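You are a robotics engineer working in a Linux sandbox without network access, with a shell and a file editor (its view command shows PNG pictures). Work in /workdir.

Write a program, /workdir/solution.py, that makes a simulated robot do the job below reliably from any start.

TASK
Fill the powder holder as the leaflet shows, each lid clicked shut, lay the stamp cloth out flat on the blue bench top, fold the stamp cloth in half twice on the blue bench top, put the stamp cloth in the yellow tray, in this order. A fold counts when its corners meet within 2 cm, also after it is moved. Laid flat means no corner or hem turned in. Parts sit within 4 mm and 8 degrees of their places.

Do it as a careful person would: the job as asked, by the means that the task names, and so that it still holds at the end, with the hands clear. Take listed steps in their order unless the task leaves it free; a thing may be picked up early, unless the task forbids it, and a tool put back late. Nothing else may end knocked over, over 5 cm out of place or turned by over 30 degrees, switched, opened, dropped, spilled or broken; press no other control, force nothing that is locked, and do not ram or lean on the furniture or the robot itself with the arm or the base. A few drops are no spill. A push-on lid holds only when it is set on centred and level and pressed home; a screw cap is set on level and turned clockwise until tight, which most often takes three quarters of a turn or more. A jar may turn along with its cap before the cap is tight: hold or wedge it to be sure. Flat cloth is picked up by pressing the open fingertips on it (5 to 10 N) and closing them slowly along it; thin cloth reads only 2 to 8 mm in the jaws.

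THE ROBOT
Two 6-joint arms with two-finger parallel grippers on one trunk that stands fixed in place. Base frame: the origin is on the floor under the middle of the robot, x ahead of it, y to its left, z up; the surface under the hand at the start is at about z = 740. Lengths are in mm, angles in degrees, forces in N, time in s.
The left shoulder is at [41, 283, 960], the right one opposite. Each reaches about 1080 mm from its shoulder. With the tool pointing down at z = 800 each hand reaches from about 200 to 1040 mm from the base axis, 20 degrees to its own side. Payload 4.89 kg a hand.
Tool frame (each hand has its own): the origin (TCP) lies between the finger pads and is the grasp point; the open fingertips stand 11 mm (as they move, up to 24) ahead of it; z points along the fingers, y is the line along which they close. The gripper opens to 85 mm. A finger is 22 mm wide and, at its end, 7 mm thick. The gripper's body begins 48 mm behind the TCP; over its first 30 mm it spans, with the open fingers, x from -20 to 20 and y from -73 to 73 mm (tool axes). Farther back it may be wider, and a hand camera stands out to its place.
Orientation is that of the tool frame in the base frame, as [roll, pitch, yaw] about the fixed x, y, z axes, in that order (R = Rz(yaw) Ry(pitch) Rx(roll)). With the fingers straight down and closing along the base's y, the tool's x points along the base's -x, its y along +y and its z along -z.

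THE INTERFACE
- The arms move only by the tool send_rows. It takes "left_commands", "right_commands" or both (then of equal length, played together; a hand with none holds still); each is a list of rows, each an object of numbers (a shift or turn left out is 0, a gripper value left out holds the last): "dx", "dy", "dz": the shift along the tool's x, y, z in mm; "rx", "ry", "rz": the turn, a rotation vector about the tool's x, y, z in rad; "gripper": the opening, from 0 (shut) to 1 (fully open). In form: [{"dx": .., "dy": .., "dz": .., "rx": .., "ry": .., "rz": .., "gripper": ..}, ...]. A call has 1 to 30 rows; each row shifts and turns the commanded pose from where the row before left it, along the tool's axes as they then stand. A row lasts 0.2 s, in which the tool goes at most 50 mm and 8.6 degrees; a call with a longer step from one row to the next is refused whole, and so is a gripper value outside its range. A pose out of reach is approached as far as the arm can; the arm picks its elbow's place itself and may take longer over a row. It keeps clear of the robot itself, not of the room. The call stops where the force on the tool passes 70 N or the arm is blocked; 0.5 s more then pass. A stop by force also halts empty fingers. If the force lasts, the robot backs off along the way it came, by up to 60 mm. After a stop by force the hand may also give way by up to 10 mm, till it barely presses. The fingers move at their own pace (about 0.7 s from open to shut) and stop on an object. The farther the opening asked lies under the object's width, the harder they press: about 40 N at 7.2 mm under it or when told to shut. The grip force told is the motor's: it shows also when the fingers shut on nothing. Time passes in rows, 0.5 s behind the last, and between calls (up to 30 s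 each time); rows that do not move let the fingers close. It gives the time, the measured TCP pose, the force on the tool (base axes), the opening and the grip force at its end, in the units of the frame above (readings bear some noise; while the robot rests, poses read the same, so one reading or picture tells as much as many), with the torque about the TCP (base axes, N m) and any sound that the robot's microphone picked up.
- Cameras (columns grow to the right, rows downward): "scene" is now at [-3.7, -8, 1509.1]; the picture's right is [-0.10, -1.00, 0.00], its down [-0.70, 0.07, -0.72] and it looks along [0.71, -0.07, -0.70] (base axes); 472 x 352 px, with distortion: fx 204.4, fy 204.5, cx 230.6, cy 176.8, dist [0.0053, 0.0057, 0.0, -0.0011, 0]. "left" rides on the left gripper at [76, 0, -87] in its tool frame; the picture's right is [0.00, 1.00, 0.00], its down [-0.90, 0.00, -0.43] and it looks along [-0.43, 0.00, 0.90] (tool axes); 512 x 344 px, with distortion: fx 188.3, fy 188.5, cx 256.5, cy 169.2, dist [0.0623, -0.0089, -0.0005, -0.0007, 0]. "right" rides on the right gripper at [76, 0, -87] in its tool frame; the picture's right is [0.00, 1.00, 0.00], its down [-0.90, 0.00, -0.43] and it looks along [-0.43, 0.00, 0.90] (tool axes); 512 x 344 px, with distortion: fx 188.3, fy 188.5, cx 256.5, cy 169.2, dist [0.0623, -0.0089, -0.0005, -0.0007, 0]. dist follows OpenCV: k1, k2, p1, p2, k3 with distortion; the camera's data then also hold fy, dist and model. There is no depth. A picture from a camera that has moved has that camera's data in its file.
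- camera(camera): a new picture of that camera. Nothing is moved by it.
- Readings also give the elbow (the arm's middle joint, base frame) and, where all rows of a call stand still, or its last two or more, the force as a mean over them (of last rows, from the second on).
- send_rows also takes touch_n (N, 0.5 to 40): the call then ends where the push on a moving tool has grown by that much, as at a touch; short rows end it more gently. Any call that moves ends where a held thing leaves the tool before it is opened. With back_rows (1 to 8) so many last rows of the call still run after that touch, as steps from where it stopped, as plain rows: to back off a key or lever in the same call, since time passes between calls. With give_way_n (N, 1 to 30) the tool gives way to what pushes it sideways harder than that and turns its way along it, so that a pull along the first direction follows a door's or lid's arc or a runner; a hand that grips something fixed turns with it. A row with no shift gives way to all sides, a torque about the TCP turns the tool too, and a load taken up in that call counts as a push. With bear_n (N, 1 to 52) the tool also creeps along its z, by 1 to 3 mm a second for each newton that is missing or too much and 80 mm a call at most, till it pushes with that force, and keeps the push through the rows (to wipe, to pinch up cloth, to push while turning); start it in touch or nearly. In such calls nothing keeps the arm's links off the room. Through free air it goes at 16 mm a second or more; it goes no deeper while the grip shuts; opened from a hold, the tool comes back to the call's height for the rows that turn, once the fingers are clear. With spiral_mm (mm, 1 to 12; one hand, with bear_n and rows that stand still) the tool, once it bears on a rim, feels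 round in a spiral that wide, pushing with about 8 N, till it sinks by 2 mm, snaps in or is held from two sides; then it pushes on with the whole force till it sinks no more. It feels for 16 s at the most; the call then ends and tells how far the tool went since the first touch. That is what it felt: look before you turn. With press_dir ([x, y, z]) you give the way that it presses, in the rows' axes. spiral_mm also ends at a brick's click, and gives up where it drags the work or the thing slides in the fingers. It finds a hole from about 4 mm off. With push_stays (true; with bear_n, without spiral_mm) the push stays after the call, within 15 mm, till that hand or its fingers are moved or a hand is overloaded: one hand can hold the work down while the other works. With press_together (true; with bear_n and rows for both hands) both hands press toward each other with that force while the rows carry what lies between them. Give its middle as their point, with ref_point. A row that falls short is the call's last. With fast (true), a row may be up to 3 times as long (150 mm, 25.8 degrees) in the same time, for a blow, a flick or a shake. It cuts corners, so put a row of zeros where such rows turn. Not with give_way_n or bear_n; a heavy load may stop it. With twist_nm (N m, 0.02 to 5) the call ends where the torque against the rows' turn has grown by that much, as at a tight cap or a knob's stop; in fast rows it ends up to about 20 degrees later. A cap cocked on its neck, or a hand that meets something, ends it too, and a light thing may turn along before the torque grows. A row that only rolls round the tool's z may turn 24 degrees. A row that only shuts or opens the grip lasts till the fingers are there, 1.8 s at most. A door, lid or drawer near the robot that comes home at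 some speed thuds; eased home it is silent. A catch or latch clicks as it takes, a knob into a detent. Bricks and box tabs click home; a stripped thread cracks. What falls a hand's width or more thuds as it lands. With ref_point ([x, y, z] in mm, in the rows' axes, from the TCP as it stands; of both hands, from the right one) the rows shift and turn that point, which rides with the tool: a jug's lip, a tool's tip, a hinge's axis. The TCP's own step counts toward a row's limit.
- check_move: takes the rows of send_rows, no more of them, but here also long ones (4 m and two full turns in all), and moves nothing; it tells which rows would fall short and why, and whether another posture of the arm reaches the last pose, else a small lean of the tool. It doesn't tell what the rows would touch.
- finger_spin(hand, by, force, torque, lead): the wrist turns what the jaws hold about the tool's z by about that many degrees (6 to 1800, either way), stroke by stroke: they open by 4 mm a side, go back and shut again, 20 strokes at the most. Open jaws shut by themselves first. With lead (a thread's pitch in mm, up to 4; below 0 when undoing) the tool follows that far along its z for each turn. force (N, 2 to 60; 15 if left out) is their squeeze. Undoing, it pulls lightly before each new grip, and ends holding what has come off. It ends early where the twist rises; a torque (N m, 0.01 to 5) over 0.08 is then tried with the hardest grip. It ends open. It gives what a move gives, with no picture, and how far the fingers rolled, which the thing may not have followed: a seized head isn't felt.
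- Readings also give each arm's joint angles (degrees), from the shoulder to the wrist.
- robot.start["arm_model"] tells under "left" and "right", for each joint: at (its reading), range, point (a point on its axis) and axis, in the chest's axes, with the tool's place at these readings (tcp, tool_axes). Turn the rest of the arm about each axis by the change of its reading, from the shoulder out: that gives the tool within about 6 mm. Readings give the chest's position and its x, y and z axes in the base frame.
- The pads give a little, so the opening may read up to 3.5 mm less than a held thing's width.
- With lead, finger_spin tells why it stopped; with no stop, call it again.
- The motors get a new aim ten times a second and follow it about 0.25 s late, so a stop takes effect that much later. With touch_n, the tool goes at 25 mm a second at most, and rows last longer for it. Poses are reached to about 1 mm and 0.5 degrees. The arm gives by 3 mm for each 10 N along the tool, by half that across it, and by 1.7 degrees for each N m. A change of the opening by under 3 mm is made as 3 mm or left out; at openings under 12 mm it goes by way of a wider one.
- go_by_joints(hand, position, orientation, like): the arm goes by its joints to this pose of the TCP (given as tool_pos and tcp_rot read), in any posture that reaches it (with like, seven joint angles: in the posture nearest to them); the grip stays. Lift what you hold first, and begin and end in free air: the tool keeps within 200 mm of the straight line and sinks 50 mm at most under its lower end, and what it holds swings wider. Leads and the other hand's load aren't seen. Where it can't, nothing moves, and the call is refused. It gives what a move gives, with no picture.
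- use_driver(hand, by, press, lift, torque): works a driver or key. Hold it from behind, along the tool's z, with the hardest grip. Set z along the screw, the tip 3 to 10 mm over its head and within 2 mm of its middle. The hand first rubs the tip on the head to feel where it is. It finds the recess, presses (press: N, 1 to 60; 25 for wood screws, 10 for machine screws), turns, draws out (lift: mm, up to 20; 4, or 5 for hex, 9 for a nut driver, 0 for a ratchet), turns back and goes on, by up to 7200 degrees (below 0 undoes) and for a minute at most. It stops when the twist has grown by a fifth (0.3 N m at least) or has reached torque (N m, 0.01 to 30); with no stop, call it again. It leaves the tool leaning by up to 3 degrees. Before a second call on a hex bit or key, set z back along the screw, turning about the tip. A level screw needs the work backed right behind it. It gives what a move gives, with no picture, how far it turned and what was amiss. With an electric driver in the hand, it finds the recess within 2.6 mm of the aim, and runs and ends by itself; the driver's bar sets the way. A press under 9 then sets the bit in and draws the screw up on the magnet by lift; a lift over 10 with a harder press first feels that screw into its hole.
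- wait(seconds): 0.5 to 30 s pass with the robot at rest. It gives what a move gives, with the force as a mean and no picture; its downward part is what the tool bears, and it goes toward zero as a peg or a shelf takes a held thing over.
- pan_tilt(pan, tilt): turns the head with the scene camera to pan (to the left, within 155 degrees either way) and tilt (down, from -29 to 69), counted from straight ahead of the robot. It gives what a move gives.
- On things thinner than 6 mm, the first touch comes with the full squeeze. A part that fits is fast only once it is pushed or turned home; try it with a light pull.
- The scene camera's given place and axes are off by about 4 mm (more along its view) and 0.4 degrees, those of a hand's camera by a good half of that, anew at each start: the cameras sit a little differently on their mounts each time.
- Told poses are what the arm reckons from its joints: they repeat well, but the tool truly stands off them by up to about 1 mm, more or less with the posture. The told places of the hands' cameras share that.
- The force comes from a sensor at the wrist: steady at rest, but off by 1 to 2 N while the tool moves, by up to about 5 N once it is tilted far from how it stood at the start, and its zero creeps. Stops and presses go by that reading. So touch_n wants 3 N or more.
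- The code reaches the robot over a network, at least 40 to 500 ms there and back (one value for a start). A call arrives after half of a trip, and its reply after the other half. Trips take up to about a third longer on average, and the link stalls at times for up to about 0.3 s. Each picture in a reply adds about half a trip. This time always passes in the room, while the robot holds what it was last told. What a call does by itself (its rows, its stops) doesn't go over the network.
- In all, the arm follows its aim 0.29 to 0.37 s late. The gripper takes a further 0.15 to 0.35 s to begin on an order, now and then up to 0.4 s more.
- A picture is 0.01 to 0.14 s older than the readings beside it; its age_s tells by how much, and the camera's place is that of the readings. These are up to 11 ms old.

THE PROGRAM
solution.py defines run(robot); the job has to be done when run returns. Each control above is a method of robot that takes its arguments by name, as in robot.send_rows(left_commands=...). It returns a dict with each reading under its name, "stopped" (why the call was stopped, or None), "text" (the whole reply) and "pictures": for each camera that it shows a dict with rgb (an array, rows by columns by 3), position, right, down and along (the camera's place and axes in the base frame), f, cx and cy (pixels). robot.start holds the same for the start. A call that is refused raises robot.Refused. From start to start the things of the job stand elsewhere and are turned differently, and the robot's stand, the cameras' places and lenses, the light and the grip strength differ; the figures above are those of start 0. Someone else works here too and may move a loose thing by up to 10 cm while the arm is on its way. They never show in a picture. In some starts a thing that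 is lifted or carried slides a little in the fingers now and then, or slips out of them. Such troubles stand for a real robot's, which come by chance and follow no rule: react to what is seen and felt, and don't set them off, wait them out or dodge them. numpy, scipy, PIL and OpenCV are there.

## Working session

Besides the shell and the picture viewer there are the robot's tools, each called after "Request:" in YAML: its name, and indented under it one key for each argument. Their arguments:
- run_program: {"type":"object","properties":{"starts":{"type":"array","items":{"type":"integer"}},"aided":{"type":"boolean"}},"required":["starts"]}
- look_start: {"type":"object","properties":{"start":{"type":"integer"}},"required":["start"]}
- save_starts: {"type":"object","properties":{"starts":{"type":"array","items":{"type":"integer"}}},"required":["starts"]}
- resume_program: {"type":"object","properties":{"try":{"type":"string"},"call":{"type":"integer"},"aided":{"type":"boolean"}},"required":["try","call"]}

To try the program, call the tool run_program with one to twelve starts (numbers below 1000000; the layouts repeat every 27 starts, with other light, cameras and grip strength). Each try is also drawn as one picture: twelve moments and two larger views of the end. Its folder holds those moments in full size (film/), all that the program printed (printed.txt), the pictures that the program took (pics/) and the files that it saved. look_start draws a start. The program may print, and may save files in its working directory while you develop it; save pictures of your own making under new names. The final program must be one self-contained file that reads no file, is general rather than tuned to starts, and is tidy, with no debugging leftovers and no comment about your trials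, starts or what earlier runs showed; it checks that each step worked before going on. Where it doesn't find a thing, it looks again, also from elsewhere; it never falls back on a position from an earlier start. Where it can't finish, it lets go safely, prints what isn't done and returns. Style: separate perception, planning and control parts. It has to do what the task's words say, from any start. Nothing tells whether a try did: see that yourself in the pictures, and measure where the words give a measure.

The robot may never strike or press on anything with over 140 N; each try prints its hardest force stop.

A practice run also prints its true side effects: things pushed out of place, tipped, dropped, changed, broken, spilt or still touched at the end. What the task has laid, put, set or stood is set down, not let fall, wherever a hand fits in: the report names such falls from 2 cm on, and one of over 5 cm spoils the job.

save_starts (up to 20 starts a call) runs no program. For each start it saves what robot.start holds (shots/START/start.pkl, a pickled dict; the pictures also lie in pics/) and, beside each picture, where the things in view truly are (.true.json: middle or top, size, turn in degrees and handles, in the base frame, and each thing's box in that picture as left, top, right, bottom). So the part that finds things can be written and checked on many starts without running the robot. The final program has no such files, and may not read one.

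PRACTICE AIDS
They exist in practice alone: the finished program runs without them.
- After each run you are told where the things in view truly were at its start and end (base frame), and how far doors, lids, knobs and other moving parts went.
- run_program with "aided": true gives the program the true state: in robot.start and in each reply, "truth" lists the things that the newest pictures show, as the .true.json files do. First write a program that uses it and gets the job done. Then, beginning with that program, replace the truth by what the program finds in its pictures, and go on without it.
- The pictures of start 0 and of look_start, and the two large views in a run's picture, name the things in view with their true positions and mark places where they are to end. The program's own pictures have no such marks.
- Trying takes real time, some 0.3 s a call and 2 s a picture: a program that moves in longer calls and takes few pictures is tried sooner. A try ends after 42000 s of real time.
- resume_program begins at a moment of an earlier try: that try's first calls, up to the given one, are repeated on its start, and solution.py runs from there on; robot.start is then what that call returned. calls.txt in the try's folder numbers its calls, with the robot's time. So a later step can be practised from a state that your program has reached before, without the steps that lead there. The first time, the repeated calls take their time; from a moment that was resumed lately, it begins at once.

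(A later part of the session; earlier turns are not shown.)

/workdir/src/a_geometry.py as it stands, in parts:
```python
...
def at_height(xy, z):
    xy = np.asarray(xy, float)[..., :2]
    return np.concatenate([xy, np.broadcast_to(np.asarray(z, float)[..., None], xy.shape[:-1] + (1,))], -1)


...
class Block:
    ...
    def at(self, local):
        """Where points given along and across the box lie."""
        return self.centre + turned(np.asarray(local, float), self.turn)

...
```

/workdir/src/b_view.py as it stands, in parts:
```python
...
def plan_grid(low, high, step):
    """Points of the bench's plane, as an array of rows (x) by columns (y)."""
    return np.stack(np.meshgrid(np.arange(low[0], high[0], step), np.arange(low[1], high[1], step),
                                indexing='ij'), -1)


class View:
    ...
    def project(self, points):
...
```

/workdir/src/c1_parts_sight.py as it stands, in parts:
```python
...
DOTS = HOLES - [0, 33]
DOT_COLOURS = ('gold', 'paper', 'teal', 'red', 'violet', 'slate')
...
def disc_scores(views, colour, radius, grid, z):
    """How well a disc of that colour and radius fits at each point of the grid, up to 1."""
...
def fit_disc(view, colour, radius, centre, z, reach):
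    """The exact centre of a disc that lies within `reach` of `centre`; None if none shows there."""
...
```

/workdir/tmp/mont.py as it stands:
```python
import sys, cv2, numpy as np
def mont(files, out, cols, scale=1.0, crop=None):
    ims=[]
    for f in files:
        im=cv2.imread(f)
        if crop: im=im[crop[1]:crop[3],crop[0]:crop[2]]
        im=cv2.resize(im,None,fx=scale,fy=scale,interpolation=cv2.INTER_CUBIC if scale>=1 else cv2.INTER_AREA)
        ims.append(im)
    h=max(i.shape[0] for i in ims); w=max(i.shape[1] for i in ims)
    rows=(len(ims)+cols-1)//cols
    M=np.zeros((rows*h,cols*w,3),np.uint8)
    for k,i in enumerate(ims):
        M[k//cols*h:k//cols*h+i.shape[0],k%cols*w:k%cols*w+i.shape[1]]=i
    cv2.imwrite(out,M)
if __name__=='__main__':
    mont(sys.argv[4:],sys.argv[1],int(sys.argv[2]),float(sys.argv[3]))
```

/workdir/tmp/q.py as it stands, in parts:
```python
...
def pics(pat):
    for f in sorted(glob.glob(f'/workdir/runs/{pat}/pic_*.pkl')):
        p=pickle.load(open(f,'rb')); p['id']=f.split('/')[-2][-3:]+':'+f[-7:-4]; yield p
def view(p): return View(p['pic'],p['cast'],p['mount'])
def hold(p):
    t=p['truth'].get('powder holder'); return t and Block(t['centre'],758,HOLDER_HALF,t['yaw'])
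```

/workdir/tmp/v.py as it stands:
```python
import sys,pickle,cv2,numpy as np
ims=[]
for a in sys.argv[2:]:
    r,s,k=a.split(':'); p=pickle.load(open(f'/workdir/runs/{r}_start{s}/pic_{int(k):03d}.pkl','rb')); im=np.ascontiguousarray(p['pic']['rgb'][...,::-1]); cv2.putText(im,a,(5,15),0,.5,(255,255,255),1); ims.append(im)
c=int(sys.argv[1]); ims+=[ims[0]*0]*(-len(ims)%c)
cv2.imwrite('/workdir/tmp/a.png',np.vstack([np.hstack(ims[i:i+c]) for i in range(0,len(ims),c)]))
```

```bash
cd /workdir; cat src/c1_parts_sight.py; cat tmp/q.py
```

```text
# ======================================================================================
# Perception: the bench, the holder and the parts.
# ======================================================================================

# `disc` is the radius of the coloured top, `hold` how high the fingertips grip, `seat` the foot's height in place.
Part = collections.namedtuple('Part', 'name colour hole width height disc hold seat handle', defaults=[None])
POWDERS = (('champagne', 'gold'), ('white', 'white'), ('teal', 'teal'), ('ruby', 'red'))
JARS = [Part(f'{name} jar', colour, k, 42, 34, 17.5, 17, 745) for k, (name, colour) in enumerate(POWDERS)]
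LIDS = [Part(f'{colour} lid', colour, k, 44.4, 13, 22, 2, 771) for k, (_, colour) in enumerate(POWDERS)]
TOOLS = [Part('dabber', 'white', 4, 22, 71, 8.5, 24, 745, 'violet'), Part('brush', 'brown', 5, 30, 72, 14, 20, 745, 'black')]
PARTS = JARS + LIDS + TOOLS  # in the leaflet's order

GRID_STEP = 2.5
EDGE_ROUNDING = 5.5
HOLDER_Z = 758.0
HOLDER_HALF = (161.0, 37.0)
HOLDER_RIM = HOLDER_HALF * np.concatenate([np.linspace(a, b, count, endpoint=False) for a, b, count in (
    ((1, 1), (-1, 1), 28), ((-1, 1), (-1, -1), 8), ((-1, -1), (1, -1), 28), ((1, -1), (1, 1), 8))])
HOLES = np.array([[u, 6.0] for u in (-130, -72, -14, 44, 94, 137)])
DOTS = HOLES - [0, 33]
DOT_COLOURS = ('gold', 'paper', 'teal', 'red', 'violet', 'slate')
DOT_RADIUS = 6.5
LEAST_SCORE = 0.4


def blend(views, colour, grid, z, kernel=None):
    """The likeness to a colour over a grid at height z, as a mean of the views; filtered if a kernel is given."""
    points = at_height(grid, z)
    total, weights = 0.0, 1e-3
    for view in views:
        likeness, seen = view.sample(view.likeness(colour), points), np.float32(view.sees(points))
        if kernel is not None:
            likeness, seen = cv2.filter2D(likeness, -1, kernel), cv2.erode(seen, np.uint8(kernel > 0))
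        weight = seen * ((view.origin[2] - z) / np.linalg.norm(points - view.origin, axis=-1)) ** 2
        total, weights = total + likeness * weight, weights + weight
    return total / np.maximum(weights, 0.25)


def disc_scores(views, colour, radius, grid, z):
    """How well a disc of that colour and radius fits at each point of the grid, up to 1."""
    step = grid[1, 0, 0] - grid[0, 0, 0]
    offsets = np.arange(-((radius + 9) // step), (radius + 9) // step + 1) * step
    distance = np.hypot(offsets, offsets[:, None])
    disc, ring = distance < radius * 0.93, (distance > radius + 2) & (distance < radius + 8)
    return blend(views, colour, grid, z, np.float32(disc / disc.sum() - 0.7 * ring / ring.sum()))


def fit_disc(view, colour, radius, centre, z, reach):
    """The exact centre of a disc that lies within `reach` of `centre`; None if none shows there."""
    grid = plan_grid(centre - radius - reach - 9, centre + radius + reach + 10, 1.0)
    scores = disc_scores([view], colour, radius, grid, z) * (np.linalg.norm(grid - centre, axis=-1) < reach)
    if scores.max() < LEAST_SCORE:
        return None
    centre = grid[scores > scores.max() - 0.02].mean(0)
    ways, radii = heading(np.arange(0, 360, 7.5)), radius + np.arange(-4.5, 4.6, 0.25)
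    terms = np.column_stack([ways, np.ones(len(ways))])
    for _ in range(2):
        rays = at_height(centre + ways[:, None] * radii[:, None], z)
        change = ndimage.gaussian_filter1d(view.sample(view.rgb, rays), 3, axis=1, order=1, mode='nearest')
        strength = np.linalg.norm(change, axis=-1)
        peak = np.maximum(strength - 0.7 * strength.max(1, keepdims=True), 1e-9)
        edges = peak @ radii / peak.sum(1) - radius
        fit = optimize.least_squares(lambda x: terms @ x - edges, np.zeros(3), loss='cauchy', f_scale=0.4)
        centre = centre + fit.x[:2]
    return centre if np.median(np.abs(fit.fun)) < 0.7 and abs(fit.x[2]) < 2.6 else None


def largest_patch(mask, grid, least_area):
    """The grid's points in the largest patch of the mask, or None if that is too small."""
    labels, _ = ndimage.label(ndimage.binary_opening(mask, iterations=2))
    points = grid[labels == np.bincount(labels[labels > 0], minlength=2).argmax().clip(1)]
    return points if len(points) * (grid[1, 0, 0] - grid[0, 0, 0]) ** 2 > least_area else None


def box_round(points, top):
    """The smallest block round the points, turned along its length."""
    centre, size, turn = cv2.minAreaRect(np.float32(points))
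    return Block(centre, top, np.sort(size)[::-1] / 2, turn if size[0] > size[1] else turn + 90)


def find_bench(views):
    """The lowest and the highest x and y of the bench top."""
    grid = plan_grid((400, -1000), (1400, 1000), 5.0)
    points = largest_patch(ndimage.binary_closing(blend(views, 'blue', grid, BENCH_Z) > 0.5, iterations=3), grid, 1e5)
    return None if points is None else np.percentile(points, [0.3, 99.7], axis=0)


def find_front(view, rough):
    """The exact x of the bench's front edge, or None where too little of it shows."""
    points = at_height(plan_grid((rough - 16, view.origin[1] - 240), (rough + 16, view.origin[1] + 240), 0.5), BENCH_Z)
    colours = view.sample(view.rgb, points)
    contrast = colours[-8:].mean(0) - colours[:8].mean(0)
    bare = (view.sample(view.likeness('blue'), points[-8:]).min(0) > 0.6) & view.sees(points).all(0)
    bare &= np.linalg.norm(contrast, axis=1) > 25
    rise = (ndimage.gaussian_filter1d(colours, 3, axis=0, order=1, mode='nearest') * contrast).sum(-1)
    return points[rise[:, bare].mean(1).argmax(), 0, 0] if bare.sum() > 100 else None


def find_leaflet(views, grid):
    """Blocks that step up along the leaflet's sloping face."""
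    points = largest_patch(blend(views, 'paper', grid, BENCH_Z + 5) > 0.5, grid, 12000)
    if points is None:
        return []
    foot = np.percentile(points[:, 0], 2) - 2
    right, left = np.percentile(points[points[:, 0] < foot + 30, 1], [0, 100])
    return [Block((foot + 0.5 * rise + 100, (left + right) / 2), BENCH_Z + rise + 38, (100, (left - right) / 2))
            for rise in range(0, 266, 38)]


def find_tray(views, grid):
    points = largest_patch(blend(views, 'yellow', grid, BENCH_Z + 20) > 0.5, grid, 20000)
    return None if points is None else box_round(points, BENCH_Z + 22)


def find_heap(views, grid):
    points = largest_patch(blend(views, 'purple', grid, BENCH_Z + 6) > 0.35, grid, 4000)
    return None if points is None else Heap(points, BENCH_Z + 30)


def find_holder(views, grid, placed):
    """The holder with the placed parts, as a block that is turned from its first hole toward its last; or None."""
    wood = blend(views, 'wood', grid, HOLDER_Z)
    marks = [(wood, HOLDER_RIM[::3] * [0.97, 0.87]), (-wood, HOLDER_RIM[::3] * [1.05, 1.22])]
    marks += [(0.3 * disc_scores(views, colour, DOT_RADIUS, grid, HOLDER_Z).clip(0), dot[None])
              for dot, colour in zip(DOTS, DOT_COLOURS)]
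    marks += [(0.2 * disc_scores(views, part.colour, part.disc, grid, part.seat + part.height), HOLES[[part.hole]])
              for part in placed]

    def best(centres, turns):
        scores = sum(ndimage.map_coordinates(image, np.moveaxis(
            (centres[:, None, None] + turned(points, turns[:, None]) - grid[0, 0]) / GRID_STEP, -1, 0), order=1).mean(-1)
            for image, points in marks)
        i, j = np.unravel_index(scores.argmax(), scores.shape)
        return scores[i, j], centres[i], turns[j]

    middles = grid[::2, ::2][ndimage.uniform_filter(wood, 30)[::2, ::2] > 0.15]
    if not len(middles):
        return None
    _, centre, turn = best(middles, np.arange(0.0, 360, 3))
    score, centre, turn = best(plan_grid(centre - 8, centre + 8, 1.0).reshape(-1, 2), turn + np.arange(-3, 3, 0.5))
    return Block(centre, HOLDER_Z, HOLDER_HALF, wrap(turn)) if score > 0.6 else None


def fit_dots(view, holder, reach):
    """The holder's coloured dots that show in the view, as {number: centre}."""
    found = {k: fit_disc(view, colour, DOT_RADIUS, dot, HOLDER_Z, reach)
             for k, (dot, colour) in enumerate(zip(holder.at(DOTS), DOT_COLOURS))}
    return {k: centre for k, centre in found.items() if centre is not None}


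def fit_holder(view, holder, near):
    """The holder's exact place, best round the point `near`; None if it no longer stands about there."""
    dots = fit_dots(view, holder, 13)
    if len(dots) < 2:
        return None
    seen, model = np.array(list(dots.values())), DOTS[list(dots)]
    weights = 1 / (1 + (np.linalg.norm(seen - near, axis=1, keepdims=True) / 120) ** 2)
    fit = optimize.least_squares(lambda x: (weights * (x[:2] + turned(model, x[2]) - seen)).ravel(),
                                 [*holder.centre, holder.turn], loss='cauchy', f_scale=0.6)
    return Block(fit.x[:2], HOLDER_Z, HOLDER_HALF, fit.x[2]) if np.median(np.abs(fit.fun)) < 2.5 else None


def fit_mount(views, holder):
    """How a camera truly sits on its hand, from views of the holder's dots from several sides; or None."""
    sightings = [(view, dots) for view in views if len(dots := fit_dots(view, holder, 15)) >= 2]
    if len(sightings) < 3 or sum(len(dots) for _, dots in sightings) < 10:
        return None
    pixels = [view.project(at_height(list(dots.values()), HOLDER_Z)) for view, dots in sightings]

    def misses(x):
        found = [x[:6] / [2.5, 2.5, 4, 0.25, 0.25, 0.25] / 4]
        for (view, dots), seen in zip(sightings, pixels):
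            view.remount(x[:6])
            found.append((view.project(at_height(x[6:8] + turned(DOTS[list(dots)], x[8]), HOLDER_Z)) - seen).ravel())
        return np.concatenate(found)

    fit = optimize.least_squares(misses, [0, 0, 0, 0, 0, 0, *holder.centre, holder.turn], loss='soft_l1', f_scale=0.5)
    return fit.x[:6] if np.median(np.abs(fit.fun)) < 0.6 else None


def shows_at(view, part, foot):
    """Whether the part's colour shows where its top would be."""
    points = at_height(foot[:2] + plan_grid((-1, -1), (1.1, 1.1), 0.25) * part.disc / 2, foot[2] + part.height)
    return view.sample(view.likeness(part.colour), points).mean() > 0.35


def part_scores(views, part, grid):
    scores = disc_scores(views, part.colour, part.disc, grid, BENCH_Z + part.height)
    return scores + 0.6 * blend(views, part.handle, grid, BENCH_Z + 12) - 0.2 if part.handle else scores


def find_parts(views, grid, parts, taken):
    """Where those parts stand outside the blocks `taken`; parts of one colour are told apart by their heights."""
    free = np.min([block.gap(grid) for block in taken], 0) > 6
    options, places = {}, {}
    for part in parts:
        scores = part_scores(views, part, grid) * free
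        peaks = (scores == ndimage.maximum_filter(scores, 13)) & (scores > LEAST_SCORE)
        options[part] = [(scores[peaks][k] - LEAST_SCORE, part, grid[peaks][k]) for k in np.argsort(-scores[peaks])[:4]]
    for colour in {part.colour for part in parts}:
        choices = itertools.product(*(options[part] + [None] for part in parts if part.colour == colour))
        choices = [[option for option in choice if option] for choice in choices]
        apart = [choice for choice in choices
                 if all(np.linalg.norm(a[2] - b[2]) > 28 for a, b in itertools.combinations(choice, 2))]
        places.update({part: place for _, part, place in max(apart, key=lambda choice: sum(c[0] for c in choice))})
    return places
import sys,glob,pickle,json
for f in sorted(glob.glob('/workdir/src/*.py')): exec(compile(open(f).read(),f,'exec'))
def pics(pat):
    for f in sorted(glob.glob(f'/workdir/runs/{pat}/pic_*.pkl')):
        p=pickle.load(open(f,'rb')); p['id']=f.split('/')[-2][-3:]+':'+f[-7:-4]; yield p
def view(p): return View(p['pic'],p['cast'],p['mount'])
def hold(p):
    t=p['truth'].get('powder holder'); return t and Block(t['centre'],758,HOLDER_HALF,t['yaw'])
```

```bash
cd /workdir; python3 tmp/v.py 2 017:596:47 017:596:54; cat > tmp/h2.py <<'E'
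exec(open('/workdir/tmp/q.py').read())
for p in pics('017_start596'):
    if p['id'][-3:] in('046','047','054'):
        v=view(p); H=hold(p); print(p['id'],p['hand'],v.origin.round(),v.axes[2].round(2),H.centre,H.turn)
        for k,(d,c) in enumerate(zip(H.at(DOTS),DOT_COLOURS)):
            g=plan_grid(d-28,d+29,1.0); s=disc_scores([v],c,6.5,g,758)*(np.linalg.norm(g-d,axis=-1)<13)
            r=fit_disc(v,c,6.5,d,758,13); print('  ',k,round(s.max(),2),None if r is None else (r-d).round(1), v.project(at_height(d,758)).round())
E
python3 tmp/h2.py; sed -n 1,75p src/d2_parts_plan.py
```

```text
596:046 left [ 897.   68. 1013.] [-0.03  0.26 -0.96] [889. -65.] 84.0
   0 0.0 None [ 291. -215.]
   1 0.0 None [ 273. -120.]
   2 0.0 None [259. -38.]
   3 0.55 [-1.3 -1.1] [247.  29.]
   4 0.81 [-1.2 -2. ] [238.  77.]
   5 0.62 [-0.9 -1.8] [231. 113.]
596:047 right [ 902. -190.  952.] [-0.06 -0.43 -0.9 ] [889. -65.] 84.0
   0 0.17 None [258.  86.]
   1 0.55 [-0.9 -1.4] [257.   2.]
   2 0.0 None [ 254. -124.]
   3 0.0 None [-10000. -10000.]
   4 0.0 None [-10000. -10000.]
   5 0.0 None [-10000. -10000.]
596:054 right [ 902. -190.  953.] [-0.06 -0.43 -0.9 ] [889. -65.] 84.0
   0 0.18 None [258.  87.]
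   1 0.69 [-0.9 -0.7] [256.   5.]
   2 0.0 None [ 254. -119.]
   3 0.0 None [-10000. -10000.]
   4 0.0 None [-10000. -10000.]
   5 0.0 None [-10000. -10000.]


# ======================================================================================
# Planning: the holder and the parts. A hand reaches farther the more it leans.
# ======================================================================================

LEANS = np.array([0, -10, -20, -28, -35, -44, -52])
LEAN_COSTS = np.array([0.0, 0.02, 0.08, 0.2, 0.5, 2.4, 3.5, 30.0])  # the last stands for out of reach
RELAY_COST = 1.5
CROSSING = 260.0  # how far a hand works on the other hand's side
CAMERA = np.array([76.0, 0.0, -87.0])
SIGHT_Z = 850.0
YAWS = np.arange(0, 360, 7.5)
CLOTH_LINE = 10.0  # the y at which the cloth is best worked
CLOTH_ROOM = (350.0, 250.0)  # how far that work extends behind the front edge, and to either side

Carry = collections.namedtuple('Carry', 'cost hand pick place')
Slide = collections.namedtuple('Slide', 'hand opening width poses goal')


def grip_pose(point, width, yaw, lean):
    """The pose that grips the upright line through `point`, with the fingertips down to its height."""
    lean = np.asarray(lean, float)
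    aside = 11.0 * np.clip(lean / 40, -0.85, 0.85)
    rise = (11.0 - np.abs(aside)) * np.sin(np.radians(np.abs(lean)))
    local = np.stack(np.broadcast_arrays(aside, 0.0, tip_ahead(width)), -1)
    return pose_with(local, point + UP * rise[..., None], yaw, lean)


def seated_pose(world, part, carry):
    return grip_pose(world.seat(part) + UP * part.hold, part.width, *carry.place[3:5])


def sight_pose(pose, target, z, widest=35.0):
    """The pose, turned like the given one and at height z, whose camera looks down on the target past the fingers."""
    pose = np.asarray(pose, float)
    axes, way = axes_of(pose), heading(np.clip(-pose[..., 4:5], 4, widest))
    ray = axes[..., 2] * way[..., 0] - axes[..., 0] * way[..., 1]
    on_ray = target - axes @ CAMERA
    return np.concatenate([on_ray + ray * (z - on_ray[..., 2:]) / ray[..., 2:], pose[..., 3:]], -1)


def hole_sight(world, part, carry, load):
    """The lowest free pose near a part's hole from which the camera sees the dots past the held part."""
    hand, pose, hole = carry.hand, carry.place, part.hole
    target = at_height(world.holder.at(DOTS[[hole, hole + (1 if hole < 3 else -1)]].mean(0)), HOLDER_Z)
    widest = 4 + 10 * np.sin(np.radians(pose[3] - world.holder.turn)) ** 2
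    for z in np.arange(826, 900, 6):
        sight = drawn_in(hand, sight_pose(pose, target, z, widest))
        way = traced([sight, shifted(pose, dz=z - pose[2])])
        if clearance(hand, way, part.width, world.blocks(part) + world.contents(), load).min() > 6:
            break
    return sight


def lean_needed(hand, points):
    """The number of the least lean with which the hand can work at each point."""
    yaws = bearing(points - [60.0, 420.0 * SIDE[hand]])[..., None] + 180 - 22 * SIDE[hand]
    poses = grip_pose(at_height(points, 775.0)[..., None, :], 42, yaws, LEANS)
    good = within_reach(hand, poses, 8) & (points[..., 1:] * SIDE[hand] > -CROSSING)
    return np.argmax(np.concatenate([good, np.ones_like(yaws, bool)], -1), -1)


def grip_options(hand, part, foot, lean, gape, blocks):
    """The poses in which the hand can hold a part that stands at `foot`, with their costs."""
    poses = unwound(hand, grip_pose(foot + UP * part.hold, part.width, YAWS, lean))
    stretch, roll = arm_posture(hand, poses)[:2]
    good = within_reach(hand, poses, 4) & within_reach(hand, sight_pose(poses, foot + UP * part.height, SIGHT_Z), 1)
    good &= within_reach(hand, shifted(poses, dz=60), 1) & (foot[1] * SIDE[hand] > -CROSSING - 10)
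    if not good.any():
        return poses[good], stretch[good]
    room = clearance(hand, poses, part.width + gape, blocks)
    costs = 0.04 * np.maximum(10 - room, 0) + 0.004 * np.maximum(stretch - 780, 0) + 0.0004 * np.abs(roll)
    return poses[good & (room > 1)], costs[good & (room > 1)]
```

View /workdir/tmp/a.png

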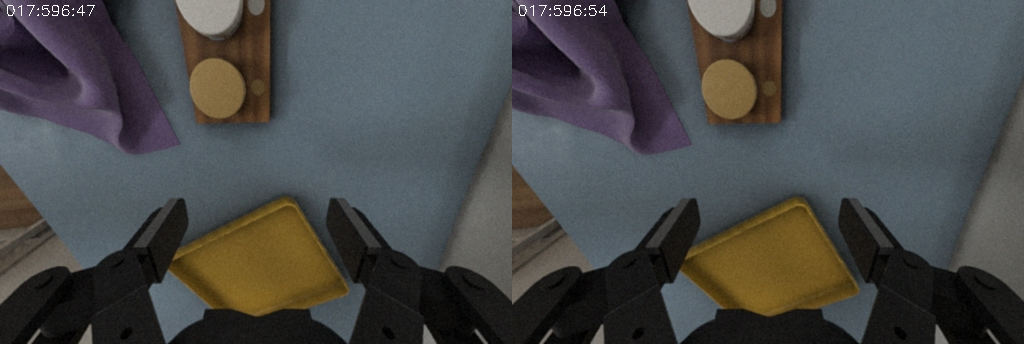

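```bash
cd /workdir; sed -n 75,215p src/d2_parts_plan.py
```

```text
def plan_carry(part, start, end, blocks, hands=HANDS):
    """The best way for one of the hands to take a part from one foothold to another; None if there is none."""
    plans = []
    for hand, (lean, lean_cost) in itertools.product(hands, zip(LEANS, LEAN_COSTS)):
        picks, pick_costs = grip_options(hand, part, start, lean, 12, blocks)
        places, place_costs = grip_options(hand, part, end, lean, 5, blocks)
        if len(picks) and len(places):
            turns = np.abs(arm_posture(hand, picks)[1][:, None] - arm_posture(hand, places)[1])
            costs = lean_cost + pick_costs[:, None] + place_costs + 0.002 * turns + 0.1 * (hand == 'right')
            i, j = np.unravel_index(costs.argmin(), costs.shape)
            plans.append(Carry(costs[i, j], hand, picks[i], places[j]))
    return min(plans, key=lambda plan: plan.cost, default=None)


def plan_relay(world, part, limit):
    """A carry to a free spot from which the part goes on to its place at under that cost, and the spot; or None."""
    blocks = world.blocks(part)
    start, seat = at_height(world.loose[part], BENCH_Z), world.seat(part)
    spots = plan_grid(world.bench[0] + 45, world.bench[1], 20.0).reshape(-1, 2)
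    room = world.room(blocks)(spots).min(1) - part.width / 2
    spots, room = spots[room > 14], room[room > 14]
    leans = {hand: LEAN_COSTS[lean_needed(hand, spots)] for hand in HANDS}
    costs = sum(np.min([np.maximum(leans[h], LEAN_COSTS[lean_needed(h, end[:2])]) for h in HANDS], 0)
                for end in (start, seat)) - 0.01 * np.minimum(room, 50) + 0.001 * np.linalg.norm(spots - start[:2], axis=1)
    for spot in at_height(spots[np.argsort(costs)[:60:3]], BENCH_Z):
        onward = plan_carry(part, spot, seat, blocks)
        first = onward and onward.cost < limit and plan_carry(part, start, spot, blocks)
        if first:
            return first, spot
    return None


def load_balls(part, pose):
    """Balls round the foot of a part that is held in such a pose, in the tool's frame."""
    grip = grip_pose(UP * part.hold, part.width, *pose[3:5])
    ring = at_height(heading(np.arange(0, 360, 45)) * part.width / 2, 0.0)
    return [(*point, 5.0) for point in (ring - grip[:3]) @ axes_of(grip)]


def filling_cost(world):
    """A function that tells, for places of the holder, how laborious it is to put the loose parts in there."""
    low = world.bench[0] - 200
    leans = {hand: LEAN_COSTS[lean_needed(hand, plan_grid(low, world.bench[1] + 200, 6.0))] for hand in HANDS}

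    def cost_at(points):
        cells = np.rint((points - low) / 6.0).astype(int)
        return np.array([leans[hand][cells[..., 0], cells[..., 1]] + 0.1 * (hand == 'right') for hand in HANDS])

    def cost(centres, turns):
        total = 0.0
        for part, place in world.loose.items():
            pick, put = cost_at(place[None]), cost_at(centres + turned(HOLES[part.hole], turns))
            total = total + np.minimum(np.maximum(pick, put).min(0), RELAY_COST + pick.min(0) + put.min(0))
        return total

    return cost


def parking_cost(world):
    """A function that tells, for places of the holder, how much it is in the way of the cloth."""
    def cost(centres, turns):
        rim = centres[:, None] + turned(HOLDER_RIM[::4], turns[:, None])
        inside = np.minimum(world.front + CLOTH_ROOM[0] - rim[..., 0], CLOTH_ROOM[1] - np.abs(rim[..., 1] - CLOTH_LINE))
        return 0.02 * inside.max(1).clip(0)

    return cost


def holder_grips(world):
    """Ways to hold the holder where it stands: by a wall between two empty holes, or across."""
    holder, used = world.holder, {part.hole for part in world.placed}
    walls = [((HOLES[k] + HOLES[k + 1]) / 2, 749, 90, 44, 14) for k in range(3) if not used & {k, k + 1}]
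    across = [((u, 0), 744, 0, OPEN, 74) for u in range(-140, 141, 20)]
    grips = []
    for hand, (local, z, turn, opening, width) in itertools.product(HANDS, walls + across):
        point = at_height(holder.at(local), z)
        flips, leans = (a.ravel() for a in np.meshgrid((0, 180), np.append(LEANS, -LEANS[1:5])))
        poses = unwound(hand, grip_pose(point, width, holder.turn + turn + flips, leans))
        good = within_reach(hand, poses, 3) & within_reach(hand, shifted(poses, dz=75))
        good &= clearance(hand, poses, opening, world.surroundings() + world.contents()) > 3
        grips += [(0.0001 * lean ** 2 + 0.001 * abs(local[0]) + 0.1 * (turn == 0), hand, opening, width, pose)
                  for pose, lean in zip(poses[good], leans[good])]
    return sorted(grips, key=lambda grip: grip[0])


def plan_slide(world, cost_of, least_gain):
    """The slide of the holder that lowers a cost most; None if none lowers it by the least gain."""
    holder, others = world.holder, world.surroundings()
    room = world.room(others)
    now = np.append(holder.centre, holder.turn)
    spots = plan_grid(world.bench[0] + 50, world.bench[1] - 50, 12.0).reshape(-1, 2)
    goals = np.array([[*spot, holder.turn + turn] for spot in spots for turn in range(-104, 105, 8)])
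    costs = cost_of(goals[:, :2], goals[:, 2]) + np.abs(goals - now) @ [0.0005, 0.0005, 0.002]
    order = np.argsort(costs)
    goals = goals[order[costs[order] < cost_of(now[None, :2], now[None, 2])[0] - least_gain]]

    def gap(places):
        return room(places[:, None, :2] + turned(HOLDER_RIM, places[:, None, 2])).min(1)

    def on_way(moves, shares):
        """Where the holder is after these shares of moves, each given as a goal and how the way there is bent."""
        return now + (moves[..., :3] - now) * np.asarray(shares)[..., None] ** moves[..., 3:] ** [1, -1, 0]

    def along(pose, moves, shares):
        places = on_way(moves, shares)
        turns = places[..., 2] - now[2]
        return np.concatenate([at_height(places[..., :2] + turned(pose[:2] - now[:2], turns), pose[2]),
                               pose[3:] + turns[..., None] * [1, 0, 0]], -1)

    least = np.minimum(7, gap(now[None])[0] - 3)
    moves = np.array([[*goal, bend] for goal in goals[(gap(goals) > 10).all(1)] for bend in (1, 2.2, 0.45)]).reshape(-1, 4)
    shares = np.linspace(0, 1, 30) ** 1.5
    for share in shares[1:-1]:
        moves = moves[(gap(on_way(moves, share)) > least).all(1)]
    grips = holder_grips(world)
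    for chunk in np.array_split(moves, len(moves) // 100 + 1) if grips else ():
        reach = np.array([within_reach(hand, along(pose, chunk[:, None], shares[5::4]), 3).all(1)
                          for _, hand, _, _, pose in grips])
        for k, g in np.argwhere(reach.T):
            _, hand, opening, width, pose = grips[g]
            poses = along(pose, chunk[k], shares[np.r_[0, 1:30:2]])
            if (np.ptp(arm_posture(hand, poses)[1]) < 180 and within_reach(hand, shifted(poses[-1], dz=60))
                    and clearance(hand, poses, opening, others).min() > 3):
                return Slide(hand, opening, width, poses, Block(chunk[k], HOLDER_Z, HOLDER_HALF, chunk[k, 2]))
    return None


def look_poses(hand, target, z, blocks):
    """Free poses at height z that look down on the target, the most upright for each of several turns."""
    yaws, leans = np.meshgrid(YAWS, [0, -12, -24, -35, -46], indexing='ij')
    poses = unwound(hand, sight_pose(pose_with(np.zeros(3), target, yaws, leans), target, z))
    good = within_reach(hand, poses, 2) & (clearance(hand, poses, OPEN, blocks) > 12)
    poses = np.array([row[fits.argmax()] for row, fits in zip(poses, good) if fits.any()]).reshape(-1, 6)
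    return poses[np.argsort(poses[:, 3])]
```

```bash
cd /workdir; t(){ echo runs/017_start$1/top_$2.png; }; python3 tmp/mont.py tmp/a.png 4 1.2 $(t 594 05) $(t 597 10) $(t 600 03) $(t 604 05) $(t 594 04) $(t 597 09) $(t 604 07) $(t 605 03)
```

```text
(no output)
```

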